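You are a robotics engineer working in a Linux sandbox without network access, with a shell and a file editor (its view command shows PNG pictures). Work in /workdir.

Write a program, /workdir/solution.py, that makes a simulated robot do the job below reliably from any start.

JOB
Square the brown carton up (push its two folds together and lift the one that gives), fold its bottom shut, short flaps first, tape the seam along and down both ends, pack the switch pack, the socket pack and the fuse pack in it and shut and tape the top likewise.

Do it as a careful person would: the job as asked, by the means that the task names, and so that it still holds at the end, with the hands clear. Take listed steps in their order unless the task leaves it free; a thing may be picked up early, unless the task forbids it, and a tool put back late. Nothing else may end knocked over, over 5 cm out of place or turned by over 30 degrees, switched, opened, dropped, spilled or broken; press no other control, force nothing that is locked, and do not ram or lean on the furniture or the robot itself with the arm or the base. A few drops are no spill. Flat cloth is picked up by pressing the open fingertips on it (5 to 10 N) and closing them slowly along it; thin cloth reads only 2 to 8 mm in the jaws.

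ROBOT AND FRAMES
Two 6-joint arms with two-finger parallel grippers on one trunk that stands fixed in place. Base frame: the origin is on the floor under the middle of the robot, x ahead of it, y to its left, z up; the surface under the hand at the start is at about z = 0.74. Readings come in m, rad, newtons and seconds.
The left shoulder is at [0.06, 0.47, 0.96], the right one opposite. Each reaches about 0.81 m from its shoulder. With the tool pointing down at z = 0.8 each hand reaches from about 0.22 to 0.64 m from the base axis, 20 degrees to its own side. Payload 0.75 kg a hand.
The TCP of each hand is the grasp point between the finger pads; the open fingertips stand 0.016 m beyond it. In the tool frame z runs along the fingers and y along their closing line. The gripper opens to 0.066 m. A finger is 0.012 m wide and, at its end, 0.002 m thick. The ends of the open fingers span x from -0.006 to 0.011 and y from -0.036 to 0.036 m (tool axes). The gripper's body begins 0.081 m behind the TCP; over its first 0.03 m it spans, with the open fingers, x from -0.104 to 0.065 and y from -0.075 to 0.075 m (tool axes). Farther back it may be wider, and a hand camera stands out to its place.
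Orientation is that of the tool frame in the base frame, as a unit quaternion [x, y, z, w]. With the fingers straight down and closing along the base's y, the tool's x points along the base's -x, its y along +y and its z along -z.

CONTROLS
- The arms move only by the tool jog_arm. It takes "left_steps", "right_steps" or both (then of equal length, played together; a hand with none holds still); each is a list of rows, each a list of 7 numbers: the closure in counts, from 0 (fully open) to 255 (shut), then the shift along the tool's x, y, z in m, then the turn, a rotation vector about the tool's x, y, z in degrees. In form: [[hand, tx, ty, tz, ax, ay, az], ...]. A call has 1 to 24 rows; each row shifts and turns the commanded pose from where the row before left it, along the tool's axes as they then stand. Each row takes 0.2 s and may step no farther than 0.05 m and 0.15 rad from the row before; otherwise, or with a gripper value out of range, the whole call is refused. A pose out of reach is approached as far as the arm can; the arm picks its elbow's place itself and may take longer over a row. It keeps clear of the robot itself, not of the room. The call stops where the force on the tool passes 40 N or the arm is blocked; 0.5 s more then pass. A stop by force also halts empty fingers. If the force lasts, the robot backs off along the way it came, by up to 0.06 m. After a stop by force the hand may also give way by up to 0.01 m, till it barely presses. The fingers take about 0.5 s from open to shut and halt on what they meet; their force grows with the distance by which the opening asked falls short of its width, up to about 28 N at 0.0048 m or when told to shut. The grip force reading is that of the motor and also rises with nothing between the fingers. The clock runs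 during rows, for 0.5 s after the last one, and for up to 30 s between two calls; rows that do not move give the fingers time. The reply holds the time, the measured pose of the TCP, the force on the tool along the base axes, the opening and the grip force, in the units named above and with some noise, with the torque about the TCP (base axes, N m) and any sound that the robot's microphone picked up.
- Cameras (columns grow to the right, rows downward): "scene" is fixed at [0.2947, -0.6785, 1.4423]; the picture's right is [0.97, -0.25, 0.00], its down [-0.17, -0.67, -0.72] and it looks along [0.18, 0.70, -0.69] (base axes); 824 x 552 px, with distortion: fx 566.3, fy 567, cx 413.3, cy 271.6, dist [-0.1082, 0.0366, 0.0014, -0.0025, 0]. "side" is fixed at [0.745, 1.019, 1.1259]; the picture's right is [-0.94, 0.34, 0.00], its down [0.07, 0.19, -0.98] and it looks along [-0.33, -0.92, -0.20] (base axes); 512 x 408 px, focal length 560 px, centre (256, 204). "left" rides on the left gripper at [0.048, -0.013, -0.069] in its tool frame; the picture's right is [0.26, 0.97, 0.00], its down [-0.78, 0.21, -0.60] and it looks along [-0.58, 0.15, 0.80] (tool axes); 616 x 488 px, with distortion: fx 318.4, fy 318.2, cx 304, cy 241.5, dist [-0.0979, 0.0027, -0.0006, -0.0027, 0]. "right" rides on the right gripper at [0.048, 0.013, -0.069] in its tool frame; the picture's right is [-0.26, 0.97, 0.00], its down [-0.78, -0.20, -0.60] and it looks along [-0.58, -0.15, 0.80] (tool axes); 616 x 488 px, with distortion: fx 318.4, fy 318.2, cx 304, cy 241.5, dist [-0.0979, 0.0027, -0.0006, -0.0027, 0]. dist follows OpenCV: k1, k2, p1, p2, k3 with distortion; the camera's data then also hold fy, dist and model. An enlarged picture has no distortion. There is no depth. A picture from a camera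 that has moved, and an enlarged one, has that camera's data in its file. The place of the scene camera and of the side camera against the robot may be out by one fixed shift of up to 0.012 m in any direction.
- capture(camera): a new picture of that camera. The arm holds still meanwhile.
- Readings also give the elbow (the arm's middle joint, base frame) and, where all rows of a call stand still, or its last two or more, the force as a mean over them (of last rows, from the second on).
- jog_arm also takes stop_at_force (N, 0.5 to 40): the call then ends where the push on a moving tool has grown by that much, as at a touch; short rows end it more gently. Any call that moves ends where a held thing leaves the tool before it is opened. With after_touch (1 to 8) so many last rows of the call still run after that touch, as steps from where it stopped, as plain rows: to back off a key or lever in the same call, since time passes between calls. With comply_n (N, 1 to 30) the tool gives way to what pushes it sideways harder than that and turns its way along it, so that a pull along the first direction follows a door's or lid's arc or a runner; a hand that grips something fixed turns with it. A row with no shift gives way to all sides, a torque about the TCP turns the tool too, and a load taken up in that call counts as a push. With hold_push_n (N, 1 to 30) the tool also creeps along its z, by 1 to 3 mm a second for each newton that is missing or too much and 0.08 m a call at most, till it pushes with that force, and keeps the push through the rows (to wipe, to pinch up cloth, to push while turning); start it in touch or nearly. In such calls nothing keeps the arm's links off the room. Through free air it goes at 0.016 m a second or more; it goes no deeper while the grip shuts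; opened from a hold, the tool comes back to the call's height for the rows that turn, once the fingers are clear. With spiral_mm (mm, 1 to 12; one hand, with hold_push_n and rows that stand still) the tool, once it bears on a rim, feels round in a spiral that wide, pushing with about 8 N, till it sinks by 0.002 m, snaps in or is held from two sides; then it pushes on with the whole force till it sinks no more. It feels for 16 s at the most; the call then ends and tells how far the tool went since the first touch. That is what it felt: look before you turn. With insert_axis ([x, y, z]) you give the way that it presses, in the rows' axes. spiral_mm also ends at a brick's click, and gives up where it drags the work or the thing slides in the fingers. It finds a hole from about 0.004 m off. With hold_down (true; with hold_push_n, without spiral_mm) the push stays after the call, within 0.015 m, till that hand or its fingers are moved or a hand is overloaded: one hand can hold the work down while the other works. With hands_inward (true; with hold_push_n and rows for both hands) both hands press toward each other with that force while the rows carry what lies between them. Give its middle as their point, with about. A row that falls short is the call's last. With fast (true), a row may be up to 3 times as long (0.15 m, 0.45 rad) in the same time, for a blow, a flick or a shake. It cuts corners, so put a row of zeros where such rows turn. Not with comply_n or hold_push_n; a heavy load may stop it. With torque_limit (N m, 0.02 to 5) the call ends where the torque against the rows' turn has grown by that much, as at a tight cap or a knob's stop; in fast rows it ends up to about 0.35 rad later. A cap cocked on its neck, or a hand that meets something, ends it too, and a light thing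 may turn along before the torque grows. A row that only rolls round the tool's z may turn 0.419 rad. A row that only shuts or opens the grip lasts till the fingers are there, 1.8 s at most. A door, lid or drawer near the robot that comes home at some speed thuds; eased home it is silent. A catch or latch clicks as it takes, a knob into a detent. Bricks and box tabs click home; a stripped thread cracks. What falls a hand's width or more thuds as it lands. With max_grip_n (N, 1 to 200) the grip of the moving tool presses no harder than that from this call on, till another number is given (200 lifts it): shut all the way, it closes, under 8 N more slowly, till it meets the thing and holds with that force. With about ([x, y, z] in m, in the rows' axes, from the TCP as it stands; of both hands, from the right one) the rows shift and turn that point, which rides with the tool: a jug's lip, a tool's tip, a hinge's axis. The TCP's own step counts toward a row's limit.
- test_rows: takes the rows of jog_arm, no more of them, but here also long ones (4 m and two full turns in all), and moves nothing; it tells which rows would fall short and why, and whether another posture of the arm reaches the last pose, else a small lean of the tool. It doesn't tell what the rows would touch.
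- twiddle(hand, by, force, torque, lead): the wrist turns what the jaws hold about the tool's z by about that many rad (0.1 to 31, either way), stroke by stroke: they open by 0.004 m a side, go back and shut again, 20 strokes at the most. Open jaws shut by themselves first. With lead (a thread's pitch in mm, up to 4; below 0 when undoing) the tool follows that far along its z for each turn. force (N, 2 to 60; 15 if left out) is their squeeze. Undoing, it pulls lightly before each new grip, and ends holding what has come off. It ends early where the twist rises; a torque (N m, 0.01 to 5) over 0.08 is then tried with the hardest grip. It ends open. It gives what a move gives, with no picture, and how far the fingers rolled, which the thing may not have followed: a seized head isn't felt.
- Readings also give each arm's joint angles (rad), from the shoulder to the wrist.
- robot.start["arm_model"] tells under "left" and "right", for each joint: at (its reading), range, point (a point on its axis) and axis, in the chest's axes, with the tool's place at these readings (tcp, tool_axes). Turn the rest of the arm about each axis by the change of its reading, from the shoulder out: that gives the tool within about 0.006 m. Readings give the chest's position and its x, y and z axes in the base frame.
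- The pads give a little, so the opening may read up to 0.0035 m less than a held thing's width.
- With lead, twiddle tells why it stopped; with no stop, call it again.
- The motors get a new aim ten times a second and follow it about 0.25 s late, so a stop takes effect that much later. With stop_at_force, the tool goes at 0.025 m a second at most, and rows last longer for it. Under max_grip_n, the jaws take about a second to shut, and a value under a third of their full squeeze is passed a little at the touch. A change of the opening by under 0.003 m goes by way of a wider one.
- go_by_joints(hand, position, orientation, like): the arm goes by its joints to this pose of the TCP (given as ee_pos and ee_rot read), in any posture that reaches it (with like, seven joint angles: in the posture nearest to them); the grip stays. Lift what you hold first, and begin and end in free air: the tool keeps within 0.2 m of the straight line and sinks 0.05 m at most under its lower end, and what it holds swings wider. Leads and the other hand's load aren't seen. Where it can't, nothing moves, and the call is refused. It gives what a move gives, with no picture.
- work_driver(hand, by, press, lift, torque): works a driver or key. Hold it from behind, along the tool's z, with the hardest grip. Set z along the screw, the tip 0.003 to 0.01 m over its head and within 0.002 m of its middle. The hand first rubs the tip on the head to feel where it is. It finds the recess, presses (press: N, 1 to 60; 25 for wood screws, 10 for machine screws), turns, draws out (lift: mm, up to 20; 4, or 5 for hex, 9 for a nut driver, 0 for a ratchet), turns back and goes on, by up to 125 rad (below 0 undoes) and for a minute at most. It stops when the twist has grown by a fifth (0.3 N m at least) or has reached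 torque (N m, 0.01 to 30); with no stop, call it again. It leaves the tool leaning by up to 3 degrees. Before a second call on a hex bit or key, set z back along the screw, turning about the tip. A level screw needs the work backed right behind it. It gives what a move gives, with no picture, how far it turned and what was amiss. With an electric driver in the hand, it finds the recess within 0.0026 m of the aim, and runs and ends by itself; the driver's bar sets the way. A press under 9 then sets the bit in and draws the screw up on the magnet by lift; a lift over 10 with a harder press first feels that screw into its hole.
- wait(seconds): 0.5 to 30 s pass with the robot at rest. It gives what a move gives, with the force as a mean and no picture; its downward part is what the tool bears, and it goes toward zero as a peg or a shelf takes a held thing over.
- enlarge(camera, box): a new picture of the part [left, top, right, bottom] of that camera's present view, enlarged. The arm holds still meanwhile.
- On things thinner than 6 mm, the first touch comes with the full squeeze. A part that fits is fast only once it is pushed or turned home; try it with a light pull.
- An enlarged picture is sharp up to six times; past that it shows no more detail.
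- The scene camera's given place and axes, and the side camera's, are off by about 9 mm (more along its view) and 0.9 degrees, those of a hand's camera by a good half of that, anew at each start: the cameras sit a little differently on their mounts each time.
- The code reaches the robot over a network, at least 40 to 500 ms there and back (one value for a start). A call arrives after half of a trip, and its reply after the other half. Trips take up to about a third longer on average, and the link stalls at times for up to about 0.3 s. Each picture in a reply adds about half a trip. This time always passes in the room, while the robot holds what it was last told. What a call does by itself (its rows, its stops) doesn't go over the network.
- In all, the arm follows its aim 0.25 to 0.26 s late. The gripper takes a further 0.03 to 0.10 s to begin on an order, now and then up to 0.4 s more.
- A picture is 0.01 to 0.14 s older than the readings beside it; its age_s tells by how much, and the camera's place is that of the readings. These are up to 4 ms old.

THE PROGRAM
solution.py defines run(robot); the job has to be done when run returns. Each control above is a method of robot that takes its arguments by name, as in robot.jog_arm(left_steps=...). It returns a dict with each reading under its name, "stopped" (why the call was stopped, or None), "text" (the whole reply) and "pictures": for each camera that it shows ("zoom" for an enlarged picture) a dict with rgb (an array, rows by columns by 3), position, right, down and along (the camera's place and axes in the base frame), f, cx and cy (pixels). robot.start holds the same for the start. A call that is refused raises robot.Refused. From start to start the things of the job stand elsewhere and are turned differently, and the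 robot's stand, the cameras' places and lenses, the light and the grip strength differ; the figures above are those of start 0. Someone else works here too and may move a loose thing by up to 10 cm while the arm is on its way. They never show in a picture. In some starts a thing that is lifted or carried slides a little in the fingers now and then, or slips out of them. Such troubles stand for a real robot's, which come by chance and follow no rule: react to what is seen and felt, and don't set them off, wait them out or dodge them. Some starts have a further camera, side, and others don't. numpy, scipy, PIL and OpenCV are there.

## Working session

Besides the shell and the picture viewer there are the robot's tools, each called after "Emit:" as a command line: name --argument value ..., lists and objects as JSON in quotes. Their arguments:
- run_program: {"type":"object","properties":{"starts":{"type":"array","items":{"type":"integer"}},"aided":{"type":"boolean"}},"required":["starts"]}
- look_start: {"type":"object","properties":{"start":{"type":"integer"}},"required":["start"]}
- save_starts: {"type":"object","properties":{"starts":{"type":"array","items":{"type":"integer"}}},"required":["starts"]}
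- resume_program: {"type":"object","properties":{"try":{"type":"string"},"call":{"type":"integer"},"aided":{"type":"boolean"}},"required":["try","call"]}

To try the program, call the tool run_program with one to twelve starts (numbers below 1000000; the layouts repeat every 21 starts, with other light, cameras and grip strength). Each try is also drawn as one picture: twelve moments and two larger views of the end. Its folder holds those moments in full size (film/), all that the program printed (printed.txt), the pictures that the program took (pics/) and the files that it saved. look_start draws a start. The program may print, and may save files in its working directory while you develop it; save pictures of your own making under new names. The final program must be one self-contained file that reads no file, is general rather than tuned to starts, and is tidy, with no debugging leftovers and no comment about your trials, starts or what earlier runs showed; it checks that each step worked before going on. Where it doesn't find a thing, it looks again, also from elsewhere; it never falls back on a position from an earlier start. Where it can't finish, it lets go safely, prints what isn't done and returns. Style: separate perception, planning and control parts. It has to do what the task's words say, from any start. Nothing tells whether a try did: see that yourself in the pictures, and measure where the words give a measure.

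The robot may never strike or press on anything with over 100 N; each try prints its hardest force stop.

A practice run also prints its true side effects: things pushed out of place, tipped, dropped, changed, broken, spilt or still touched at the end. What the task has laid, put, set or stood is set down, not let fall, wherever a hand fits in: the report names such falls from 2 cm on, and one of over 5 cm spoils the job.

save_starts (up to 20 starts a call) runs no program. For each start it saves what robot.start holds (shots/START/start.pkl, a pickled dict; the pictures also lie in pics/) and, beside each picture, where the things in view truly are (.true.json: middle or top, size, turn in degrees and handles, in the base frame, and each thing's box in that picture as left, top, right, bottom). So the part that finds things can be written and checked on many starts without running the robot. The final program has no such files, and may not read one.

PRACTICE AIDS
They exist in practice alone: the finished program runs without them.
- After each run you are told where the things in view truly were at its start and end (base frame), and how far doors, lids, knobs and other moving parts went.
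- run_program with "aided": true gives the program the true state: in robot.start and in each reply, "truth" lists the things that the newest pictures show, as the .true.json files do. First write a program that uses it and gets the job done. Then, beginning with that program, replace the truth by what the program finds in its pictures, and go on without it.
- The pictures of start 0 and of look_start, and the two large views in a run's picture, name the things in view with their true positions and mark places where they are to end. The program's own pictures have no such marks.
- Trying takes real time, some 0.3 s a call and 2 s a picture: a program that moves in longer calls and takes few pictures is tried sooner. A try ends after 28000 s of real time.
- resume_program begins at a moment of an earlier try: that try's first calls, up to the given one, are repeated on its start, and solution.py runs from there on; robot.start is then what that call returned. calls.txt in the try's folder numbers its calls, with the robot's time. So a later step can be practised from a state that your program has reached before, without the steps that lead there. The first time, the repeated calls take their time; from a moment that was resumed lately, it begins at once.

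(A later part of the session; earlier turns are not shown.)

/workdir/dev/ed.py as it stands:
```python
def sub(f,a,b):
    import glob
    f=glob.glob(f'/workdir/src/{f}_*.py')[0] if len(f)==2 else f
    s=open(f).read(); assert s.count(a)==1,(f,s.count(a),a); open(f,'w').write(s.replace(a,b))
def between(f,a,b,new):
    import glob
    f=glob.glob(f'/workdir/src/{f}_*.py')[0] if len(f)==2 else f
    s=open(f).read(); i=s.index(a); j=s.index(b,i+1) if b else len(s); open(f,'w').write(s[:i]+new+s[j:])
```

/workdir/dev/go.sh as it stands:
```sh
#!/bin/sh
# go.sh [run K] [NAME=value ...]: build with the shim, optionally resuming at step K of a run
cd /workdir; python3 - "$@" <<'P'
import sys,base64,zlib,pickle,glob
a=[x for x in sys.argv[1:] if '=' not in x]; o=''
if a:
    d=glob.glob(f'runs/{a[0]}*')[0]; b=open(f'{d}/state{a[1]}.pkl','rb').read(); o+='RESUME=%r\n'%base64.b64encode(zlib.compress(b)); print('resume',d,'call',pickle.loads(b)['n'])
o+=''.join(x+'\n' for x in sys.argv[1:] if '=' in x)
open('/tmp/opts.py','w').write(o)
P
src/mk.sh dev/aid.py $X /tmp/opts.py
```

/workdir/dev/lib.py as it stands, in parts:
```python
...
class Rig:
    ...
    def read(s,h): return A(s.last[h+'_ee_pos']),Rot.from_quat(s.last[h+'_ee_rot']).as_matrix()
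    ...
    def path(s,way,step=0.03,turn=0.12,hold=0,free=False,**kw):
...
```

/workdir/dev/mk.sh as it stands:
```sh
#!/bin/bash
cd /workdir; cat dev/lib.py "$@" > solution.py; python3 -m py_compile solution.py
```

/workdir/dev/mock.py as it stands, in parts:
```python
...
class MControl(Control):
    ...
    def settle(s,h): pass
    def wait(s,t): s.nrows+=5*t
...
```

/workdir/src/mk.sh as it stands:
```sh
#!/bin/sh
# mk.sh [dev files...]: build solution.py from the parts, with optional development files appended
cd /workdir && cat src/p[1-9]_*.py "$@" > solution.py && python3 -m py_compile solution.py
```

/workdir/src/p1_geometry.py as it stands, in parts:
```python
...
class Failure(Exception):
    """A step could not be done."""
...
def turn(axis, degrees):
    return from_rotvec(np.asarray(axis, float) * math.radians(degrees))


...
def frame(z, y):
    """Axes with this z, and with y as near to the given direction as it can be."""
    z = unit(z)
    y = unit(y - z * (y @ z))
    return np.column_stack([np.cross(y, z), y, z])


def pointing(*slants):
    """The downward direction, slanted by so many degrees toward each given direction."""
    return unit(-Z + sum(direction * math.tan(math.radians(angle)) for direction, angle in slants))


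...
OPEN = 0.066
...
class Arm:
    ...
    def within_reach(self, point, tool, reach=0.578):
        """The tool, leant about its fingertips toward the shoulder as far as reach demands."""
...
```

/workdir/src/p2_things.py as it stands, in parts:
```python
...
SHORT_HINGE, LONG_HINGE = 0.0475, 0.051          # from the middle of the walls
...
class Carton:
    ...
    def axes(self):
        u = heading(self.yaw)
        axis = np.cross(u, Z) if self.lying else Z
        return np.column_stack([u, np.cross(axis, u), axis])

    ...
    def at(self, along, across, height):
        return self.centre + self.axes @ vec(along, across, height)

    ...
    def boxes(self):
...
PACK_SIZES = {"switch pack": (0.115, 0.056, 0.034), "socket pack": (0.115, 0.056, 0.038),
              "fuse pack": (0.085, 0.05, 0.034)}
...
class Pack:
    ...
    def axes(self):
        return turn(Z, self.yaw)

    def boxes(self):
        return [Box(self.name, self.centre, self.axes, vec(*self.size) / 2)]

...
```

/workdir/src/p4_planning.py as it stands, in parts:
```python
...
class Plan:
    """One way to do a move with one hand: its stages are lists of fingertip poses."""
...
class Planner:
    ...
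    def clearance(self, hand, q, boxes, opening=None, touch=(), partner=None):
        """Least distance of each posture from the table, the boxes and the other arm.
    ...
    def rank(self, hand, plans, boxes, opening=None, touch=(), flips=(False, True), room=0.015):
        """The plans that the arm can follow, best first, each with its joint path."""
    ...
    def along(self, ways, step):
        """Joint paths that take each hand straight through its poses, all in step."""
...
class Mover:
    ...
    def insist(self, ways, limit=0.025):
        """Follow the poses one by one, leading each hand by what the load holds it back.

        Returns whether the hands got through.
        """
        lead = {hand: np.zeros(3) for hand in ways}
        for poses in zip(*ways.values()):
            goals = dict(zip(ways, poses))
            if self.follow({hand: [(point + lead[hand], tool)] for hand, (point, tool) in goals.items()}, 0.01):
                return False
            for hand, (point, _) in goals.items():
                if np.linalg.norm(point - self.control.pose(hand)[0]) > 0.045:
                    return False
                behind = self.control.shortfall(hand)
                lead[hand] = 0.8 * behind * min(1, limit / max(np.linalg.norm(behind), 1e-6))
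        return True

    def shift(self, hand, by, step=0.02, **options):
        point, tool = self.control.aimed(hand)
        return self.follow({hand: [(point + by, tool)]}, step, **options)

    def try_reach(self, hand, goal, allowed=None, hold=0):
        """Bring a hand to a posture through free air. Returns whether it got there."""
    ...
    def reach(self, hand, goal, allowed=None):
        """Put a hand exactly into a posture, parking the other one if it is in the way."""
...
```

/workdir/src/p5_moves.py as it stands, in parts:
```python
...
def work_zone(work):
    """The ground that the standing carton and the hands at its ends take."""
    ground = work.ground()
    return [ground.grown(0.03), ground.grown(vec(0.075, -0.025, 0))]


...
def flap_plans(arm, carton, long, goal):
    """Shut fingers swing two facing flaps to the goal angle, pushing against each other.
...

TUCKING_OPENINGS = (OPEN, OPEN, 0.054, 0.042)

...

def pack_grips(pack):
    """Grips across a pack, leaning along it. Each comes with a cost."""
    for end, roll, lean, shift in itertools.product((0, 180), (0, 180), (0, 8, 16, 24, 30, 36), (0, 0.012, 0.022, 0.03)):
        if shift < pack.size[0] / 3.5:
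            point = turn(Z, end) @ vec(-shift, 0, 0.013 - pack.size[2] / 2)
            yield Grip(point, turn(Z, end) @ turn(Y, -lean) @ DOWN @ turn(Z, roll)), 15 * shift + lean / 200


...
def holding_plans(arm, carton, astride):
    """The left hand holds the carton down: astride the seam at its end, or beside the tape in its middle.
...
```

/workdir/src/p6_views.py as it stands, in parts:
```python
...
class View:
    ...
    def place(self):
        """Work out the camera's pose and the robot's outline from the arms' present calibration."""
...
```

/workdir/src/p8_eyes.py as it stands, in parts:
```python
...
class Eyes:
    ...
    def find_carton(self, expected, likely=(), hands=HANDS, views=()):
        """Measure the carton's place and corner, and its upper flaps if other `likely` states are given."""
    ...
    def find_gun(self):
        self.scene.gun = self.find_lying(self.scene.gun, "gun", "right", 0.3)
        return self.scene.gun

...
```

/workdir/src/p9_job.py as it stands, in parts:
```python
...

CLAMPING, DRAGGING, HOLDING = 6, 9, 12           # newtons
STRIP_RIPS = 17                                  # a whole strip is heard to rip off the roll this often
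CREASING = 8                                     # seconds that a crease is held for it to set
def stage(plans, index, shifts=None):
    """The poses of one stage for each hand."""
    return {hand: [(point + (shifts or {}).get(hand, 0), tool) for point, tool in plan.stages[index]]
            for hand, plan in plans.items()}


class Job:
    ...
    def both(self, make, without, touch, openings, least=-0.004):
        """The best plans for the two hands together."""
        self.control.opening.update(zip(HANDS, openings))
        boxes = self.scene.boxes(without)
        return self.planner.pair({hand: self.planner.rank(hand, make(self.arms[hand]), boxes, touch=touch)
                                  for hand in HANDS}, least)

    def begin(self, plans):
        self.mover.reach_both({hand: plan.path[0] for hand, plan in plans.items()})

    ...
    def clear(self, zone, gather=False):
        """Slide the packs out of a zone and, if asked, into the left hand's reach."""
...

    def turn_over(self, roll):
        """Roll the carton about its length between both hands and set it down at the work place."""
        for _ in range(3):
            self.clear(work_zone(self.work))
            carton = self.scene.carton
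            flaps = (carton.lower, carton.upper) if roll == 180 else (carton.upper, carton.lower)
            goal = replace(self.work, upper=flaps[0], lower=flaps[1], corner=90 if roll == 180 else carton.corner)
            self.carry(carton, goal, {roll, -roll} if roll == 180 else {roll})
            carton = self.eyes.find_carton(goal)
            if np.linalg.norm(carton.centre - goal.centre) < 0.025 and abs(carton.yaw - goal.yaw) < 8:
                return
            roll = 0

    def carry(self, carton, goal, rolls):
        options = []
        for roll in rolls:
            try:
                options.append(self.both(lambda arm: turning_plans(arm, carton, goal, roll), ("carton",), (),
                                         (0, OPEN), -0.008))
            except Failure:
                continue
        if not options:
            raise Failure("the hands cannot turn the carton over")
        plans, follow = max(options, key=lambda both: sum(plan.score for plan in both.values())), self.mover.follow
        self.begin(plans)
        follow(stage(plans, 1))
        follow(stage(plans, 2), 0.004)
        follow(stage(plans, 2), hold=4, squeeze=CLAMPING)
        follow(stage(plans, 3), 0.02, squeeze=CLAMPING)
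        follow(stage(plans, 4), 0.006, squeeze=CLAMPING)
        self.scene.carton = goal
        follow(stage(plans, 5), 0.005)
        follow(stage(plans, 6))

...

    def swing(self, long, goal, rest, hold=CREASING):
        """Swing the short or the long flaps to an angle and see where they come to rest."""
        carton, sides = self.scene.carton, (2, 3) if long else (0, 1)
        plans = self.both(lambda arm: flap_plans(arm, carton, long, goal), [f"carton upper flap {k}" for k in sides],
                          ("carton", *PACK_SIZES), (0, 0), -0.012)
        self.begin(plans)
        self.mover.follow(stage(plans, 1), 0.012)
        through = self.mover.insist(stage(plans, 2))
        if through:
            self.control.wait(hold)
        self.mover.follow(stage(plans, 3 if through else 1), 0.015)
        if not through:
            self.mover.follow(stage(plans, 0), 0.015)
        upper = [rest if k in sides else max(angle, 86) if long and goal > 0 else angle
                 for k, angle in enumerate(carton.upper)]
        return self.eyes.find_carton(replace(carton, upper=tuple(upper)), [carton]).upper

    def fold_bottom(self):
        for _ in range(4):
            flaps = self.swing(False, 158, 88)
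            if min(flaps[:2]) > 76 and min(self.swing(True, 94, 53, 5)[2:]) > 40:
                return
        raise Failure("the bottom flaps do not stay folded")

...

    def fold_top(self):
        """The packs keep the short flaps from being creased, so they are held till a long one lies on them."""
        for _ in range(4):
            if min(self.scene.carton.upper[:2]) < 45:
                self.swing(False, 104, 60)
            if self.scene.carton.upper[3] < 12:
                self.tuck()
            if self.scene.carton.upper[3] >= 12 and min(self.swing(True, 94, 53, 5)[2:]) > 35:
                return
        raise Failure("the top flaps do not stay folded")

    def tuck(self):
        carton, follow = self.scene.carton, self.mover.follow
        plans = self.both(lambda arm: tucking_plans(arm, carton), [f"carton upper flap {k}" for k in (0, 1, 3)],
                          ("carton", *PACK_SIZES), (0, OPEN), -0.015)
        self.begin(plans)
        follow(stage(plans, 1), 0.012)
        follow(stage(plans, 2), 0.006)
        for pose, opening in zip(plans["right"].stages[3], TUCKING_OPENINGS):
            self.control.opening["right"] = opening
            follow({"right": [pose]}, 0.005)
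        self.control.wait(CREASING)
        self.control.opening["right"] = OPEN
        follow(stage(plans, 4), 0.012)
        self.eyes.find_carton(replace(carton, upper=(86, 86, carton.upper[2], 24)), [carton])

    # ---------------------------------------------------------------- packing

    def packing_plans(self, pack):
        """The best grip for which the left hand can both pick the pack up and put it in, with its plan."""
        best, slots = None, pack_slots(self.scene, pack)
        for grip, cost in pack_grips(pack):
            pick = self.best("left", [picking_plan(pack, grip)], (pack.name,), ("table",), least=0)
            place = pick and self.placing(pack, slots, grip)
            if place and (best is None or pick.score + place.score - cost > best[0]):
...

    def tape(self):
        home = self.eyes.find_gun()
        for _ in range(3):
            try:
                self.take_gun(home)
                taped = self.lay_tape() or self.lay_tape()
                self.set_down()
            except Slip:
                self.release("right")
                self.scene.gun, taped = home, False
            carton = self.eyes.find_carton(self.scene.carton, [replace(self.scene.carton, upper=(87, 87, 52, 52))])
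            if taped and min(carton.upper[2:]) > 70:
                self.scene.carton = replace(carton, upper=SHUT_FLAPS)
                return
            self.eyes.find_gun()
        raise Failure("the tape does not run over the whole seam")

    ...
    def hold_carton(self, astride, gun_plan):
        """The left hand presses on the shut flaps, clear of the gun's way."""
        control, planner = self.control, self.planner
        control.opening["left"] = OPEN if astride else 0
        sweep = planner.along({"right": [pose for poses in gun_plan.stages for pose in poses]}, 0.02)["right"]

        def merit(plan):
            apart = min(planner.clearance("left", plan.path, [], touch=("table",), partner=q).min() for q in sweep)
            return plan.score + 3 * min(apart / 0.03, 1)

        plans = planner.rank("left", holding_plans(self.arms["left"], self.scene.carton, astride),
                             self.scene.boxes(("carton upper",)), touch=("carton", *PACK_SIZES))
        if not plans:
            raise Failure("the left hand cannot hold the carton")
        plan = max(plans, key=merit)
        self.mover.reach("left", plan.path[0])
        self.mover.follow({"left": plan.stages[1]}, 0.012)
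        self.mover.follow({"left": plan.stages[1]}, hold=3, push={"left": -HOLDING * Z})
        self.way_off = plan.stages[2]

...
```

```bash
cd /workdir && cat dev/ed.py && cat > /tmp/e.py <<'E'
exec(open('dev/ed.py').read())
between('p5','TUCKING_OPENINGS = ','def pack_grips','''def pressing_plans(arm, carton):
    """Shut fingers hold the nearer short flap down, out of the far long flap's way.

    Stages: above, over the flap, pressing it down, staying there, away.
    """
    u, w, _ = carton.axes.T
    end, across, depth = (-1, -0.02, -0.003) if arm.hand == "left" else (1, -0.028, -0.013)
    plans = []
    for sign, lean in itertools.product((1, -1), (25, 35, 45)):
        def pose(height):
            point = carton.at(end * 0.062, across, SHORT_HINGE + height)
            return point, arm.within_reach(point, frame(pointing((-end * u, lean)), sign * w))

        plans.append(Plan([[pose(0.11)], [pose(0.06)], [pose(0.035), pose(depth)], [pose(depth)] * len(TUCKING),
                           [pose(depth), pose(0.03), pose(0.12)]], abs(lean - 35) / 50))
    return plans


TUCKING = ((20, OPEN), (44, OPEN), (44, 0.054), (44, 0.042))    # the right hand's tilt and opening


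def tucking_plans(arm, carton):
    """The right hand's inner finger holds its short flap down and the outer one folds the far long flap on to it.

    The left hand holds the other short flap. Stages: above, over the flap, holding it down, folding, away.
    """
    if arm.hand == "left":
        return pressing_plans(arm, carton)
    u, w, _ = carton.axes.T
    plans = []
    for sign, lean in itertools.product((1, -1), (10, 20, 30)):
        def pose(across, height, tilt, opening=OPEN, back=0.0):
            tool = turn(u, tilt) @ frame(pointing((-u, lean)), sign * w)
            inner = carton.at(0.064, across, SHORT_HINGE + height) - back * tool[:, 2]
            point = inner + sign * opening / 2 * tool[:, 1]
            return point, arm.within_reach(point, tool)

        plans.append(Plan([[pose(0.056, 0.11, 8)], [pose(0.056, 0.05, 8)], [pose(0.032, 0.04, 5), pose(0.023, -0.014, 3)],
                           [pose(0.021, -0.014, *own) for own in TUCKING],
                           [pose(0.028, -0.012, 30), pose(0.03, -0.01, 30, back=0.04), pose(0.032, 0, 26, back=0.115)]],
                          abs(lean - 20) / 50))
    return plans


''')
between('p9','    def swing(self','    def fold_bottom','''    def push_flaps(self, plans):
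        """Swing the flaps from the hands' places above them. Returns the plans that got through."""
        self.mover.follow(stage(plans, 1), 0.012)
        if self.mover.insist(stage(plans, 2)):
            return plans
        self.mover.follow({hand: plan.stages[1] + plan.stages[0] for hand, plan in plans.items()}, 0.015)
        return {}

    def push_together(self, plans):
        self.begin(plans)
        return self.push_flaps(plans)

    def push_in_turn(self, plans):
        """The right hand holds its short flap down till the far long flap lies on it, and then folds the near one."""
        follow, carton = self.mover.follow, self.scene.carton
        hold = self.beside("right", pressing_plans(self.arms["right"], carton), plans["left"].path)
        self.begin({"left": plans["left"], "right": hold})
        follow({"right": hold.stages[1] + hold.stages[2]}, 0.008)
        follow({"right": hold.stages[3]}, push={"right": -PRESSING * Z})
        through = self.push_flaps({"left": plans["left"]})
        follow({"right": hold.stages[4]}, 0.012)
        if through:
            self.mover.shift("left", 0 * Z, hold=3, push={"left": -PRESSING * Z})
            self.scene.carton = replace(carton, upper=(90, 90, carton.upper[2], 90))
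            if self.mover.try_reach("right", plans["right"].path[0]):
                self.control.settle("right")
                through |= self.push_flaps({"right": plans["right"]})
        return through

    def swing(self, long, goal, rest, hold=CREASING, in_turn=False):
        """Swing the short or the long flaps to an angle and see where they come to rest."""
        carton, sides = self.scene.carton, (2, 3) if long else (0, 1)
        plans = self.both(lambda arm: flap_plans(arm, carton, long, goal), [f"carton upper flap {k}" for k in sides],
                          ("carton", *PACK_SIZES), (0, 0), -0.012)
        through = self.push_in_turn(plans) if in_turn else self.push_together(plans)
        if through:
            self.control.wait(hold)
            self.mover.follow(stage(through, 3), 0.015)
        upper = [rest if k in sides else max(angle, 86) if long and goal > 0 else angle
                 for k, angle in enumerate(carton.upper)]
        return self.eyes.find_carton(replace(carton, upper=tuple(upper)), [carton]).upper

''')
between('p9','    def fold_top(self','    # ---------------------------------------------------------------- packing','''    def fold_top(self):
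        """The packs keep the short flaps from being creased, so they are held till a long one lies on them."""
        for _ in range(4):
            if min(self.scene.carton.upper[:2]) < 45:
                self.swing(False, 104, 60)
            if self.scene.carton.upper[3] < 20:
                self.tuck()
            if self.scene.carton.upper[3] >= 8 and min(self.swing(True, 94, 53, 5, in_turn=True)[2:]) > 35:
                return
        raise Failure("the top flaps do not stay folded")

    def tuck(self):
        carton, follow = self.scene.carton, self.mover.follow
        plans = self.both(lambda arm: tucking_plans(arm, carton), [f"carton upper flap {k}" for k in (0, 1, 3)],
                          ("carton", *PACK_SIZES), (0, OPEN), -0.015)
        self.begin(plans)
        follow(stage(plans, 1), 0.012)
        follow(stage(plans, 2), 0.006)
        for pose, (_, opening) in zip(plans["right"].stages[3], TUCKING):
            self.control.opening["right"] = opening
            follow({"right": [pose]}, 0.005, push={"right": -PRESSING * Z})
        self.control.wait(CREASING)
        self.control.opening["right"] = OPEN
        follow(stage(plans, 4), 0.012)
        self.eyes.find_carton(replace(carton, upper=(84, 82, carton.upper[2], 24)), [carton])

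''')
sub('p9','CLAMPING, DRAGGING, HOLDING = 6, 9, 12           # newtons','CLAMPING, PRESSING, DRAGGING, HOLDING = 6, 6, 9, 12    # newtons')
sub('p9','''    def begin(self, plans):''','''    def beside(self, hand, plans, sweep):
        """The plan for holding the carton that best keeps clear of the other arm's postures."""
        def merit(plan):
            apart = min(self.planner.clearance(hand, plan.path, [], touch=("table",), partner=q).min() for q in sweep)
            return plan.score + 3 * min(apart / 0.03, 1)

        plans = self.planner.rank(hand, plans, self.scene.boxes(("carton upper",)), touch=("carton", *PACK_SIZES))
        if not plans:
            raise Failure(f"the {hand} hand cannot hold the carton")
        return max(plans, key=merit)

    def begin(self, plans):''')
between('p9','''        control, planner = self.control, self.planner
        control.opening["left"] = OPEN if astride''','''        self.mover.reach("left", plan.path[0])
        self.mover.follow({"left": plan.stages[1]}, 0.012)''','''        self.control.opening["left"] = OPEN if astride else 0
        sweep = self.planner.along({"right": [pose for poses in gun_plan.stages for pose in poses]}, 0.02)["right"]
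        plan = self.beside("left", holding_plans(self.arms["left"], self.scene.carton, astride), sweep)
''')
between('p9','    def turn_over(self','    def carry(self','''    def turn_over(self, roll):
        """Roll the carton about its length between both hands and set it down at the work place."""
        self.clear(work_zone(self.work))
        carton = self.scene.carton
        flaps = (carton.lower, carton.upper) if roll == 180 else (carton.upper, carton.lower)
        goal = replace(self.work, upper=flaps[0], lower=flaps[1], corner=90 if roll == 180 else carton.corner)
        self.carry(carton, goal, {roll, -roll} if roll == 180 else {roll})
        self.eyes.find_carton(goal)
        self.set_straight()

    def set_straight(self):
        """Bring the standing carton back to the work place if it has got off it."""
        for _ in range(2):
            carton = self.scene.carton
            goal = replace(carton, x=self.work.x, y=self.work.y, yaw=self.work.yaw)
            if np.linalg.norm(carton.centre - goal.centre) < 0.025 and abs(carton.yaw - goal.yaw) < 8:
                return
            self.carry(carton, goal, {0})
            self.eyes.find_carton(goal, [carton])

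''')
sub('p9','''    def tape(self):
        home = self.eyes.find_gun()''','''    def tape(self):
        self.set_straight()
        home = self.eyes.find_gun()''')
sub('p4','> 0.045:\n                    return False','> 0.035:\n                    return False')
E
python3 /tmp/e.py; python3 --version; cat dev/mock.py | head -80; cat dev/dbg.py
```

```text
def sub(f,a,b):
    import glob
    f=glob.glob(f'/workdir/src/{f}_*.py')[0] if len(f)==2 else f
    s=open(f).read(); assert s.count(a)==1,(f,s.count(a),a); open(f,'w').write(s.replace(a,b))
def between(f,a,b,new):
    import glob
    f=glob.glob(f'/workdir/src/{f}_*.py')[0] if len(f)==2 else f
    s=open(f).read(); i=s.index(a); j=s.index(b,i+1) if b else len(s); open(f,'w').write(s[:i]+new+s[j:])
Python 3.13.15
# dry run of the planning on a layout, with a perfect robot and perfect eyes
exec(open('/workdir/dev/off.py').read())
import json,traceback
class FakeRobot:
    class Refused(Exception): pass
    start={}
def layout(n):
    T={}
    for f in glob.glob(f'/workdir/shots/{n}/pics/*.true.json'):
        for x in json.load(open(f))['things']: T[x['name']]=x
    c=T['brown carton']; cc=np.array(c['centre'])+.075*heading(c['yaw'])
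    packs={k:Pack(k,*T[k]['centre'][:2],T[k]['yaw'],s) for k,s in PACK_SIZES.items()}
    rng=np.random.default_rng(n); C=Carton(cc[0],cc[1],c['yaw'])
    if 'red tape gun' in T and 'handles' in T['red tape gun']: g=T['red tape gun']; G=Gun(*g['handles'][0][:2],g['yaw'])
    else:
        while True:
            G=Gun(rng.uniform(.33,.5),rng.uniform(-.52,-.33),rng.uniform(-12,20))
            if gap(laid(outline(C.ground().half),vec(C.x,C.y,C.yaw)),G.boxes())>.02: break
    left=max(p.boxes()[0].corners()[:,1].max() for p in packs.values()); left=max(left+.04,.235)
    far=max(p.boxes()[0].corners()[:,0].max() for p in packs.values())+.03
    return C,G,packs,np.array([[.228,left],[.228,left-.775],[.85,left-.775],[.85,left]]),far
LOG=[]
class MControl(Control):
    def __init__(s,robot):
        s.robot=robot; s.arms={h:Arm(h) for h in HANDS}; s.sounds=[]; s.opening={h:OPEN for h in HANDS}; s.adrift=set(); s.calls=0; s.nrows=0; s.w={}
        s.aim={'left':vec(.881,.166,1.454,0,1.545,.878),'right':vec(1.052,.244,1.229,0,1.688,1.045)}; s.worst=1
    def measured(s,h): return s.aim[h]
    def take_over(s,h): pass
    def settle(s,h): pass
    def wait(s,t): s.nrows+=5*t
    def width(s,h): return .022 if h=='right' else .053
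    def play(s,paths,hold=0,**o):
        n=max(len(p) for p in paths.values())+hold; s.calls+=-(-n//24); s.nrows+=n+3
        for h,p in paths.items():
            p=np.array(p)
            if len(p)>2 and (np.abs(np.diff(p,axis=0)).max(1)==0).sum()>0 and len(paths)==1: print('   !! held still',h,[f.name for f in traceback.extract_stack()[-5:-1]])
            s.aim[h]=p[-1]
        s.sounds+=['rip','snap'] if len(s.arms['right'].held) else []
Roller.correct=lambda s,e:None
class MEyes(Eyes):
    def __init__(s,control,mover,scene):
        s.control,s.mover,s.planner,s.scene=control,mover,mover.planner,scene; s.pics=0
        s.mounts=pickle.load(open('/workdir/runs/057_start19/survey.pkl','rb'))[1]
        for h in HANDS: control.arms[h].camera=s.mounts[h]
    def survey(s):
        S=s.scene; S.carton,S.gun,S.packs,S.table,far=layout(N); S.fixtures=[block('leaflet',(max(far,.68),-.3,TABLE),(1,.1,1.05))]
        for h in HANDS: s.control.aim[h]=np.array(SURVEY[h][-1])
        s.mover.park('left')
    def take(s,h):
        s.pics+=1; a=s.control.arms[h]; v=type('V',(),{})(); v.position=a.pose(s.control.aim[h],at=a.camera[0])[0]; return v
    def short_flap(s,c,*a): return c
    def spot(s,*a): return (1,0,0,0)
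    def fit(s,make,starts,*a): return starts[0],1
if __name__=='__main__':
    Control,Eyes=MControl,MEyes
    def spy(cls,name,show):
        f=getattr(cls,name)
        def g(s,*a,**k):
            r=f(s,*a,**k); t=show(s,r,*a)
            if t: print('   ',t)
            return r
        setattr(cls,name,g)
    V='-v' in sys.argv
    spy(Job,'slide',lambda s,r,h,p:'slide %s %s -> %s op %.3f'%(h,p.stages[1][0][0],p.stages[2][0][0],p.label))
    spy(Planner,'pair',lambda s,r,*a:(V or min(p.room for p in r.values())<0 or min(joint_margin(p.path).min() for p in r.values())<.06) and ' '.join('%s room %.3f margin %.2f cost %.2f'%(h[0],p.room,joint_margin(p.path).min(),p.cost) for h,p in r.items())+' '+sys._getframe(3).f_code.co_name)
    spy(Mover,'try_reach',lambda s,r,h,*a:not r and 'no way '+h+' '+sys._getframe(2).f_code.co_name+' '+sys._getframe(3).f_code.co_name)
    spy(Job,'begin_alone',lambda s,r,h,p,*a:(V or p.room<0 or joint_margin(p.path).min()<.04) and '%s room %.3f margin %.2f %s'%(h[0],p.room,joint_margin(p.path).min(),sys._getframe(2).f_code.co_name))
    for N in [int(a) for a in sys.argv[1:] if a.isdigit()]:
        job=Job(FakeRobot); t0=time.time(); print('== layout',N)
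        try:
            for name,f in job.steps():
                t=time.time(); f()
                if V: print(name,'%.0fs'%(time.time()-t),job.control.calls,job.eyes.pics)
            job.withdraw(); print('ok %.0fs calls %d pics %d robot %.0fs'%(time.time()-t0,job.control.calls,job.eyes.pics,job.control.nrows/5))
        except Failure as e: print('FAILED',name,e,[f.name for f in traceback.extract_tb(e.__traceback__)])
__name__='x'
exec(open('/workdir/dev/mock.py').read())
Control,Eyes=MControl,MEyes
def upto(n,k):
    global N; N=n; job=Job(FakeRobot)
    for name,f in job.steps()[:k]: f()
    return job
def why(job,h,plans,without=(),touch=(),opening=OPEN,n=6):
    arm=job.arms[h]; out=[]; boxes=job.scene.boxes(without)
    for i,p in enumerate(plans):
        P,T=interpolate([x for s in p.stages for x in s])
        for fl in (False,True):
            q=arm.joints(P,T,fl); m=joint_margin(q); k=m.argmin(); jump=np.nanmax(np.abs(np.diff(q,axis=0)),initial=0)
            g=[(job.planner.clearance(h,q,[b] if b else [],opening,touch).min(),b.name if b else 'table') for b in [None]+boxes]; g=min(g,key=lambda x:x[0])
            kk=job.planner.clearance(h,q,boxes,opening,touch).argmin()
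            out.append((min(m.min(),.6-jump),i,fl,k,len(q),q[k],g,kk))
    out.sort(key=lambda o:-o[0])
    for o in out[:n]: print(h,'m %.2f'%o[0],o[1:5],o[5],'gap %.3f'%o[6][0],o[6][1],o[7])
```

```bash
cd /workdir && cat src/p8_eyes.py; cat dev/aid.py
```

```text
# ======================================================================================
# Perception: finding the things
# ======================================================================================

# Before the survey, everything low over the table or far out on it counts as taken.
UNSEEN = [block("unseen", (0.2, -0.8, 0.7), (1, 0.6, 0.86)), block("unseen", (0.66, -0.8, 0.7), (1, 0.6, 1.2))]


def leaflet_box(points):
    """The space that the slanted leaflet at the back of the table takes, from points seen on it."""
    points = points[(points[:, 2] > 0.79) & (points[:, 2] < 1.1) & (points[:, 0] > 0.55) & (np.abs(points[:, 1]) < 0.5)]
    if len(points) < 60:
        return block("leaflet", (0.7, -0.45, TABLE), (1, 0.4, 1.05))
    on = np.ones(len(points), bool)
    for tolerance in (0.08, 0.03, 0.012, 0.006):
        middle = np.median(points[on], axis=0)
        normal = np.linalg.svd(points[on] - middle, full_matrices=False)[2][2]
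        on = np.abs((points - middle) @ normal) < tolerance
    axes = frame(normal * np.sign(normal[0]), Z)
    across = np.percentile((points[on] - middle) @ axes[:, 0], (0.5, 99.5)) + (-0.03, 0.03)
    foot = (TABLE - middle[2]) / axes[2, 1]
    return block("leaflet", (across[0], foot, -0.003), (across[1], foot + 0.33, 0.1)).placed(middle, axes)


class Eyes:
    """Takes pictures with the hands' cameras and keeps the scene up to date from them."""

    def __init__(self, control, mover, scene):
        self.control, self.mover, self.planner, self.scene = control, mover, mover.planner, scene
        self.mounts = {hand: given_mount(control.reading, hand) for hand in HANDS}
        self.card = {hand: PLAIN_CARD for hand in HANDS}
        for hand in HANDS:
            control.arms[hand].camera = self.mounts[hand]

    def take(self, hand):
        control = self.control
        return View(control.capture(hand), hand, self.mounts[hand], control.arms,
                    {own: control.measured(own) for own in HANDS}, {own: control.width(own) for own in HANDS})

    def maps(self, views, colour):
        return [colour_map(view, colour, self.card) for view in views]

    def spot(self, views, colour, height, boxes, yaws, plane=None):
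        """The best place for a footprint of that colour at that height: score, x, y, yaw."""
        plane = plane or Plane(height)
        return plane.best_match(plane.mean(views, self.maps(views, colour))[0], boxes, yaws)

    def survey(self):
        """Look the table over, calibrate the arms by it and find everything."""
        self.scene.fixtures, views = UNSEEN, []
        for attempt in range(3):
            for hand in HANDS:
                self.mover.park(other(hand))
                for posture in SURVEY[hand]:
                    varied = np.array(posture) + attempt * vec(0.06, -0.04, 0, 0, -0.08, 0.25)
                    if self.mover.try_reach(hand, varied, hold=2):
                        views.append(self.take(hand))
            if self.study(views[-24:]):
                return
        raise Failure("not all of the things were found on the table")

    def study(self, views):
        calibration = Calibration(views, self.mounts)
        found = [self.spot(views, "card", 0.75, [block("", (-0.185, -0.125, -1), (0.185, 0.125, 1))],
                           range(-140, -39, 4), Plane(0.75, 0.006))]
        self.learn_card(views, Carton(*found[0][1:]))
        found += [self.spot(views, name, TABLE + size[2], Pack(name, 0, 0, 0, size).boxes(), range(0, 180, 6))
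                  for name, size in PACK_SIZES.items()]
        found.append(self.spot(views, "red", TABLE + 0.049, [GUN_PARTS[0], GUN_PARTS[2]], range(-180, 180, 4)))
        if min(score for score, *_ in found) < 0.3 or np.median(np.abs(calibration.misses())) > 1:
            return False
        count = len(calibration.values)

        def make(values):
            calibration.apply(values[:count])
            carton, *packs, gun = values[count:].reshape(-1, 3)
            self.scene.carton, self.scene.gun = Carton(*carton), Gun(*gun)
            self.scene.packs = {name: Pack(name, *place, size) for (name, size), place in zip(PACK_SIZES.items(), packs)}
            return self.scene.boxes(without=("unseen", "platform", "leaflet", "beyond"))

        values, support = fit_edges(make, np.r_[calibration.values, np.array(found)[:, 1:].ravel()],
                                    np.r_[Calibration.SPREAD, [0.02, 0.02, 5] * len(found)], views, [],
                                    reaches=(10, 6, 4, 2.5), spacing=0.012,
                                    further=lambda trial: calibration.residuals(trial[:count]))
        make(values)
        calibration.adopt(values[:count])
        self.scene.table = self.table_outline(views)
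        right_edge = self.scene.table[:, 1].min()
        self.scene.fixtures = [leaflet_box(calibration.points()),
                               block("beyond", (0.6, -1.2, TABLE), (1.2, right_edge - 0.03, 1.1))]
        return support > 0.5

    def learn_card(self, views, carton):
        """Colours are judged against that of the carton, as each camera sees it."""
        points = np.array([[carton.at(along, carton.rise, height) for along in np.linspace(-0.14, 0.14, 15)]
                           for height in np.linspace(-0.1, 0.1, 11)])
        for hand in HANDS:
            seen = np.vstack([view.sample(view.rgb, view.project(points))[
                view.sample(view.free.astype(np.uint8), view.project(points)) > 0]
                for view in views if view.hand == hand])
            if len(seen) > 30:
                self.card[hand] = np.median(tones(seen), axis=0)

    def table_outline(self, views):
        """A convex polygon round the things that is known to be table top."""
        plane = Plane(TABLE)
        wood = plane.mean(views, self.maps(views, "table"))[0] > 0.5
        things = [*self.scene.packs.values(), self.scene.gun]
        gaps = np.min([box.distance(plane.points) for thing in things for box in thing.boxes()], axis=0)
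        labels, _ = ndimage.label(ndimage.binary_opening(wood, iterations=3))
        near = np.unique(labels[(gaps < 0.04) & (labels > 0)])
        inside = np.isin(labels, near) | (gaps < 0.002)
        return cv2.convexHull(plane.points[inside][:, :2].astype(np.float32))[:, 0]

    def look(self, hands, target, distance, slope, earlier=(), side=None):
        """New views of the target, one from each of the hands, from other places than the earlier ones."""
        used = [view.position for view in earlier]
        for hand in hands:
            self.control.opening[hand] = OPEN
        for hand in sorted(hands, key=lambda own: np.linalg.norm(self.control.aimed(own)[0] - target)):
            for posture in self.planner.viewpoints(hand, target, distance, slope, used, side)[:60:20]:
                if self.mover.try_reach(hand, posture, hold=2):
                    arm = self.control.arms[hand]
                    used.append(arm.pose(posture, at=arm.camera[0])[0])
                    break
        return [self.take(hand) for hand in hands]

    def obstacles(self, without):
        """What may hide the thing of that name."""
        boxes = self.scene.boxes(without=(without, "leaflet", "beyond"))
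        for hand, arm in self.control.arms.items():
            point, tool = self.control.pose(hand)
            boxes += [Box(hand, point + tool @ (ball[:3] - TIP), tool, np.full(3, ball[3]))
                      for ball in arm.held if hand != without]
        return boxes

    def fit(self, make, starts, steps, spread, views, colour, name):
        """The values under which `make(values)` agrees with the views, and how well it does, from 0 to 1."""
        others = self.obstacles(name)
        values, cover = fit_outline(make, starts, steps, views, self.maps(views, colour), others)
        values, support = max((fit_edges(make, values, spread, views, others, reaches)
                               for reaches in ((6, 4, 2.5), (14, 10, 6, 4, 2.5))), key=lambda result: result[1])
        return values, min(cover, support)

    def short_flap(self, carton, side, expected, views):
        """The carton with a short flap that leans into it, where its outline tells nothing, set by its edges."""
        def evidence(trial):
            solids = trial.boxes()
            flap = next(box for box in solids if box.name == f"carton upper flap {side}")
            return edge_evidence(flap, solids, others, views) - 0.1 * abs(trial.upper[side] - expected)

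        others, flaps = self.obstacles("carton"), carton.upper
        return max((replace(carton, upper=(*flaps[:side], angle, *flaps[side + 1:])) for angle in range(15, 100, 3)),
                   key=evidence)

    def find_carton(self, expected, likely=(), hands=HANDS, views=()):
        """Measure the carton's place and corner, and its upper flaps if other `likely` states are given."""
        count = 8 if likely and not expected.lying else 4

        def carton(values):
            upper = expected.upper if count == 4 else np.minimum(values[4:], 89)
            upper = (87, 87, *upper[2:]) if count == 8 and min(upper[2:]) > 25 else tuple(upper)
            return replace(expected, x=values[0], y=values[1], yaw=values[2], upper=upper,
                           corner=float(np.clip(values[3], 2, 140)))

        self.scene.carton, views = expected, list(views)
        for attempt in range(3):
            while len(views) < 2 * (attempt + 1):
                views += self.look(hands, expected.centre + 0.03 * Z, 0.37 + 0.03 * attempt, 50, views)
            starts = [vec(own.x, own.y, own.yaw, own.corner, *own.upper)[:count] for own in (expected, *likely)]
            if attempt:
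                starts += [starts[0] + np.r_[0.07 * heading(way)[:2], [0] * (count - 2)] for way in range(0, 360, 60)]
            values, quality = self.fit(lambda trial: carton(trial).boxes(), starts,
                                       vec(0.003, 0.003, 1.5, 2, 4, 4, 4, 4)[:count],
                                       vec(0.01, 0.01, 4, 5, 10, 10, 10, 10)[:count], views, "carton", "carton")
            if quality > 0.5:
                found = carton(values)
                for side in (0, 1):
                    if count == 8 and found.upper[side] > 20 and min(found.upper[2:]) <= 25:
                        found = self.short_flap(found, side, expected.upper[side], views)
                self.scene.carton = found
                return found
        raise Failure("the carton is not seen as it should be")

    def find_lying(self, expected, name, hand, distance):
        """Measure where a pack or the gun lies, from afar as well if it is not at its place."""
        def thing(values):
            return replace(expected, x=values[0], y=values[1], yaw=values[2])

        views, guess = [], expected
        for attempt in range(5):
            views += self.look([hand], guess.centre, distance + 0.12 * (attempt % 2), 65, views)
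            own = [box.placed(-Z * expected.centre[2], np.eye(3)) for box in thing((0, 0, 0)).boxes()]
            height = max(box.corners()[:, 2].max() for box in expected.boxes()) - 0.003
            score, *place = self.spot(views, name, height, own[:3:2], range(-180, 180, 6))
            starts = [vec(guess.x, guess.y, guess.yaw), vec(*place)]
            values, quality = self.fit(lambda trial: thing(trial).boxes(), starts, vec(0.002, 0.002, 1.5),
                                       vec(0.01, 0.01, 4), views, name, name)
            if quality > (0.5 if attempt or name == "gun" else 0.85):
                return thing(values)
            guess = thing(values) if quality > 0.5 else thing(place) if score > 0.25 else expected
        raise Failure(f"the {name} is not found")

    def find_pack(self, expected, hand="left"):
        self.scene.packs[expected.name] = expected
        self.scene.packs[expected.name] = self.find_lying(expected, expected.name, hand, 0.24)
        return self.scene.packs[expected.name]

    def find_gun(self):
        self.scene.gun = self.find_lying(self.scene.gun, "gun", "right", 0.3)
        return self.scene.gun

    def find_held(self, hand, grip, boxes, colour, views):
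        """Measure how a thing sits in a hand. None if the views do not show it."""
        point, tool = self.control.pose(hand)

        def seated(values):
            axes = grip.axes @ from_rotvec(np.radians(values[3:]))
            return Grip(grip.point + grip.axes @ values[:3], axes)

        def make(values):
            pose = seated(values).carried(point, tool)
            return [box.placed(*pose) for box in boxes]

        spread = vec(0.006, 0.003, 0.006, 2, 5, 2)
        values, quality = self.fit(make, [np.zeros(6)], spread / 3, spread, views, colour, hand)
        return seated(values) if quality > 0.45 else None


# ---------------------------------------------------------------- development shim
import pickle, sys, time, traceback, base64, zlib
np.set_printoptions(precision=3, suppress=True, linewidth=200)
RESUME = None
LAST = 99
EXPERIMENT = None
TRUST = False
JOINTS = []
LOG = open('log.txt', 'w')
def log(*a, show=False):
    print(*a, file=LOG, flush=True)
    if show: print(*a)
def f3(v, k=1000): return '(' + ' '.join('%.0f' % (k * x) for x in v) + ')'
class Spy:
    def __init__(s, robot):
        s.robot, s.start, s.Refused, s.n, s.truth, s.job = robot, robot.start, robot.Refused, 0, {}, None
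        s.keep(robot.start)
    def keep(s, r):
        t = r.get('truth')
        if t:
            for x in (t['things'] if isinstance(t, dict) else t): s.truth[x['name']] = {**x, 'n': s.n}
    def __getattr__(s, name):
        def call(**k):
            try: r = getattr(s.robot, name)(**k)
            except s.Refused as e:
                log('   refused', name, str(e)[:150]); raise
            s.n += 1; s.keep(r)
            names = [f.name + ':%d' % f.lineno if i == 0 else f.name for i, f in enumerate([f for f in traceback.extract_stack()[::-1] if hasattr(Job, f.name) or hasattr(Eyes, f.name)][:2])]
            o = '%d t%.0f %s %s' % (s.n, r.get('time', 0), name[:4], '<'.join(names))
            if 'left_ee_pos' in r and name != 'capture':
                c = s.job.control; keep = c.reading; c.reading = r
                for h in HANDS:
                    if h + '_steps' in k or k.get('hand') == h or name == 'wait':
                        JOINTS.append((h, c.measured(h), c.command[h], r[h + '_contact_force'], r[h + '_ft_torque'], s.n))
                        o += ' %s%d%s F%s w%.0f' % (h[0].upper(), len(k.get(h + '_steps', [])), f3(c.pose(h)[0]), f3(r[h + '_contact_force'], 1), 1000 * r[h + '_grip_width'])
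                c.reading = keep
                if 'right wall' in ' '.join(s.truth): o += ' | ' + brief(s)
            o += ''.join(' ' + l.strip() for l in r.get('text', '').splitlines() if 'heard:' in l)
            log(o)
            if r.get('stopped'): log('%d %s STOP %s' % (s.n, names, r['stopped'][:110]), show=True)
            return r
        return call
def true_pose(spy):
    T = lambda k: spy.truth['brown carton ' + k]
    fresh = lambda names: max(names, key=lambda k: T(k).get('n', 0))
    wall = fresh(['right wall', 'left wall', 'back wall']); h = unit(-np.array(T(wall)['axis']))
    a = 180 - T(wall)['now'] if wall == 'back wall' else T(wall)['now']
    flap = fresh(['front bottom flap', 'front top flap', 'back bottom flap', 'back top flap'])
    u = np.array(T(flap)['axis']) * (-1 if flap in ('front bottom flap', 'back top flap') else 1); u = unit(u - h * (u @ h)); w = np.cross(u, h)
    k = Carton(0, 0, 0, corner=a); m = k.wall({'right wall': 1, 'left wall': 0, 'back wall': 3}[wall])[0]
    return np.array(T(wall)['centre']) - m[0] * u - m[1] * w, u, h, a
def true_carton(spy):
    c, u, h, a = true_pose(spy); F = lambda m, sides: tuple(spy.truth[f'brown carton {k} {m} flap']['now'] for k in sides.split())
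    yaw = math.degrees(math.atan2(u[1], u[0]))
    if h[2] > .7: return Carton(c[0], c[1], yaw, False, 180 - a, F('top', 'left right back front'), F('bottom', 'left right back front'))
    return Carton(c[0], c[1], yaw, h[2] > -.7, a, F('bottom', 'left right front back'), F('top', 'left right front back'))
def brief(spy):
    try:
        c, u, h, a = true_pose(spy); k = true_carton(spy)
        return '%s y%.0f h%.0f u%.0f c%.0f %s' % (f3(c), k.yaw, math.degrees(math.asin(np.clip(h[2], -1, 1))), math.degrees(math.asin(u[2])), k.corner, f3(k.upper, 1))
    except KeyError: return '?'
def plain(x):
    if isinstance(x, Grip): return ('Grip', x.point, x.axes)
    if isinstance(x, Box): return (type(x).__name__, x.name, x.centre, x.axes, x.half)
    if isinstance(x, (Carton, Pack, Gun, Scene)): return (type(x).__name__, *[plain(v) for v in x.__dict__.values()])
    if isinstance(x, dict): return {k: plain(v) for k, v in x.items()}
    if isinstance(x, list): return [plain(v) for v in x]
    return x
def unplain(x):
    if isinstance(x, tuple) and x and isinstance(x[0], str) and x[0] in ('Grip', 'Box', 'Drum', 'Carton', 'Pack', 'Gun', 'Scene'): return globals()[x[0]](*[unplain(v) for v in x[1:]])
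    if isinstance(x, dict): return {k: unplain(v) for k, v in x.items()}
    if isinstance(x, list): return [unplain(v) for v in x]
    return x
def arm_state(arms): return {h: (a.offsets, a.seat, a.camera, a.held) for h, a in arms.items()}
RealEyes = Eyes
class Eyes(RealEyes):
    shift = np.zeros(3); taken = []; count = 0
    @property
    def spy(s): return s.control.robot
    def moved(s, t):
        p = turn(Z, s.shift[2]) @ vec(t.x - .45, t.y + .1, 0) + vec(.45 + s.shift[0], s.shift[1] - .1, 0)
        return replace(t, x=p[0], y=p[1], yaw=t.yaw + s.shift[2])
    def true(s, like):
        T = s.spy.truth
        if isinstance(like, Carton): return s.moved(true_carton(s.spy))
        if isinstance(like, Gun): t = T['red tape gun']; return s.moved(Gun(*t['handles'][0][:2], t['yaw']))
        t = T[like.name]; return s.moved(Pack(like.name, *t['centre'][:2], t['yaw'], like.size, t['foot_top_z'][0]))
    def take(s, hand):
        v = super().take(hand); s.taken.append(v); return v
    def fit(s, *a):
        r = super().fit(*a); s.quality.append(round(float(r[1]), 2)); return r
    def record(s, kind, args, f, views=()):
        s.taken, s.quality, before, t = list(views), [], plain(s.scene), time.process_time()
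        try: got = f()
        except Failure as e: got = None; err = e
        s.count += 1
        pickle.dump(dict(kind=kind, args=plain(list(args)), scene=before, arms=arm_state(s.control.arms), card=s.card, mounts=s.mounts, truth=s.spy.truth, shift=s.shift, got=plain(got),
            poses={h: s.control.pose(h) for h in HANDS},
            views=[(cv2.imencode('.png', v.rgb)[1], v.hand, v.f, v.middle, v.postures, v.openings) for v in s.taken]), open('see%03d_%s.pkl' % (s.spy.n, kind), 'wb'))
        s.note = '%d see %s n%d q%s %.0fs' % (s.spy.n, kind, len(s.taken), s.quality, time.process_time() - t)
        return got
    def judge(s, got, like):
        if not s.spy.truth:
            log(s.note, got and (f3((got.x, got.y)) + ' %.1f' % got.yaw + (' c%.0f %s' % (got.corner, f3(got.upper, 1)) if isinstance(got, Carton) else '')), show=not got)
            if got is None: raise Failure('not seen')
            return got
        t = s.true(like)
        if got is None:
            log(s.note, 'FAILED', show=True)
            if TRUST: raise Failure('not seen')
            return t
        d = [got.x - t.x, got.y - t.y]; dy = wrap(got.yaw - t.yaw, 180 if isinstance(t, Pack) else 360); o = f3(d) + ' %.1f' % dy
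        bad = np.hypot(*d) > .006 or abs(dy) > 3
        if isinstance(t, Carton):
            e = np.array(got.upper) - t.upper; o += ' c%.0f %s' % (got.corner - t.corner, f3(e, 1)); bad |= abs(got.corner - t.corner) > 5 or np.abs(e).max() > 12
        log(s.note, 'err', o, 'BAD' if bad else '', show=bad)
        return t if bad and not TRUST else got
    def survey(s):
        s.record('survey', (), super().survey)
        S = s.scene
        if s.spy.truth:
            s.spy.capture(camera='scene')
            things = [S.carton, S.gun, *S.packs.values()]
            def err(sh):
                s.shift = sh; return np.array([[k.x - s.true(k).x, k.y - s.true(k).y] for k in things]).ravel()
            s.shift = least_squares(err, np.zeros(3), x_scale=[.01, .01, 1]).x
            log(s.note, 'shift', s.shift, 'err', f3(err(s.shift)), f3([wrap(k.yaw - s.true(k).yaw, 180) for k in things], 1), show=True)
    def find_carton(s, expected, likely=(), hands=HANDS, views=()):
        got = s.record('carton', (expected, list(likely)), lambda: RealEyes.find_carton(s, expected, likely, hands, views), views)
        s.scene.carton = s.judge(got, expected); return s.scene.carton
    def find_lying(s, expected, *a):
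        return s.judge(s.record('lying', (expected, *a), lambda: RealEyes.find_lying(s, expected, *a)), expected)
    def find_held(s, hand, grip, boxes, colour, views):
        got = s.record('held', (hand, grip, boxes, colour), lambda: RealEyes.find_held(s, hand, grip, boxes, colour, views), views)
        o = 'none' if got is None else f3(grip.axes.T @ (got.point - grip.point)) + f3(np.degrees(to_rotvec(grip.axes.T @ got.axes)), 1)
        if s.spy.truth and colour != 'gun':
            for g in (grip, got or grip):
                c = g.carried(*s.control.pose(hand))[0]; t = s.true(Pack(colour, 0, 0, 0, (0, 0, 0))); o += ' err' + f3([c[0] - t.x, c[1] - t.y, c[2] - s.spy.truth[colour]['centre'][2]])
        log(s.note, o, show=got is None); return got
RealRoller = Roller
class Roller(RealRoller):
    def roll(s, way, *a, **k):
        n = 0
        for w in way:
            n += super().roll([w], *a, **k); log('     roller', w, f3(s.place()), 'corr', f3(s.grip.point - s.seen.point), 'aside %.0f' % (1000 * s.aside))
        log('     rips', n); RIPS.append(n)
        if way is TAPING['cut']: log('  strip', RIPS, f3(s.grip.point - s.seen.point), show=True)
        if way is TAPING['beside']: RIPS.clear()
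        return n
    def lift_off(s): log('  SNAG', sys.exc_info()[1], RIPS, f3(s.place()), f3(s.grip.point - s.seen.point), show=True); super().lift_off()
RIPS = []
def run(robot):
    global given_mount
    spy = Spy(robot); first = 0; t0 = time.time()
    if RESUME:
        st = pickle.loads(zlib.decompress(base64.b64decode(RESUME))); given_mount = lambda r, h: st['mounts'][h]
        spy.n = st['n'] + 1; spy.start = robot.wait(seconds=0.5); spy.keep(spy.start)
    job = spy.job = Job(spy)
    if RESUME:
        first = st['k']; spy.truth = {**st['truth'], **spy.truth} if spy.truth else {}
        for h in HANDS: a = job.arms[h]; a.offsets, a.seat, a.camera, _ = st['arms'][h]; job.control.take_over(h)
        job.scene.__dict__.update(unplain(st['scene']).__dict__); job.work = unplain(st['work']); job.control.opening.update(st['opening'])
        job.eyes.card, job.eyes.shift, job.eyes.mounts = st['card'], st['shift'], st['mounts']; job.control.command.update(st['command'])
    try:
        for k, (name, step) in list(enumerate(job.steps()))[first:LAST + 1]:
            pickle.dump(dict(k=k, n=spy.n, truth=spy.truth, arms=arm_state(job.arms), scene=plain(job.scene), work=plain(job.work), opening=job.control.opening, command=job.control.command,
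                             card=job.eyes.card, shift=job.eyes.shift, mounts=job.eyes.mounts), open('state%d.pkl' % k, 'wb'))
            log('== %d %s @%d %.0fs %s' % (k, name, spy.n, time.time() - t0, brief(spy) if spy.truth else ''), show=True)
            (EXPERIMENT(job, spy) if EXPERIMENT else step())
    except Exception as e:
        log('TROUBLE', repr(e), [(f.name, f.lineno) for f in traceback.extract_tb(e.__traceback__)][1:], show=True)
    log('end @%d %s' % (spy.n, brief(spy) if spy.truth else ''), show=True)
    pickle.dump(JOINTS, open('joints.pkl', 'wb'))
    if not EXPERIMENT: job.withdraw()
```

```bash
cd /workdir && export OMP_NUM_THREADS=1 && src/mk.sh && python3 dev/mock.py 12 -v 2>&1 | tail -14; dev/go.sh 067 10; sed -n '405,412p' runs/067_start16/calls.txt | cut -c1-120
```

```text
    slide left [0.582 0.066 0.778] -> [0.522 0.111 0.778] op 0.066
    l room 0.061 margin 0.13 put_in
    l room -0.005 margin 0.02 put_in
pack the fuse pack 2s 234 39
    l room 0.025 margin 0.30 cost 0.00 r room 0.025 margin 0.21 cost 0.00 swing
    l room 0.018 margin 0.30 cost 0.20 r room -0.002 margin 0.30 cost 0.20 tuck
    l room 0.031 margin 0.29 cost 0.00 r room 0.061 margin 0.23 cost 0.40 swing
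   !! held still right ['fold_top', 'swing', 'push_in_turn', 'follow']
fold the top shut 1s 291 45
    r room 0.014 margin 0.09 take_gun
    r room 0.059 margin 0.31 lay_tape
    r room 0.031 margin 0.09 lay_back
tape the top 2s 347 50
ok 17s calls 349 pics 50 robot 839s
resume runs/067_start16 call 409
405 1041.0 s jog_arm
406 1044.7 s jog_arm
407 1045.0 s capture
408 1049.8 s jog_arm
409 1050.1 s capture
410 1055.2 s jog_arm
411 1060.8 s jog_arm
412 1065.0 s jog_arm
```

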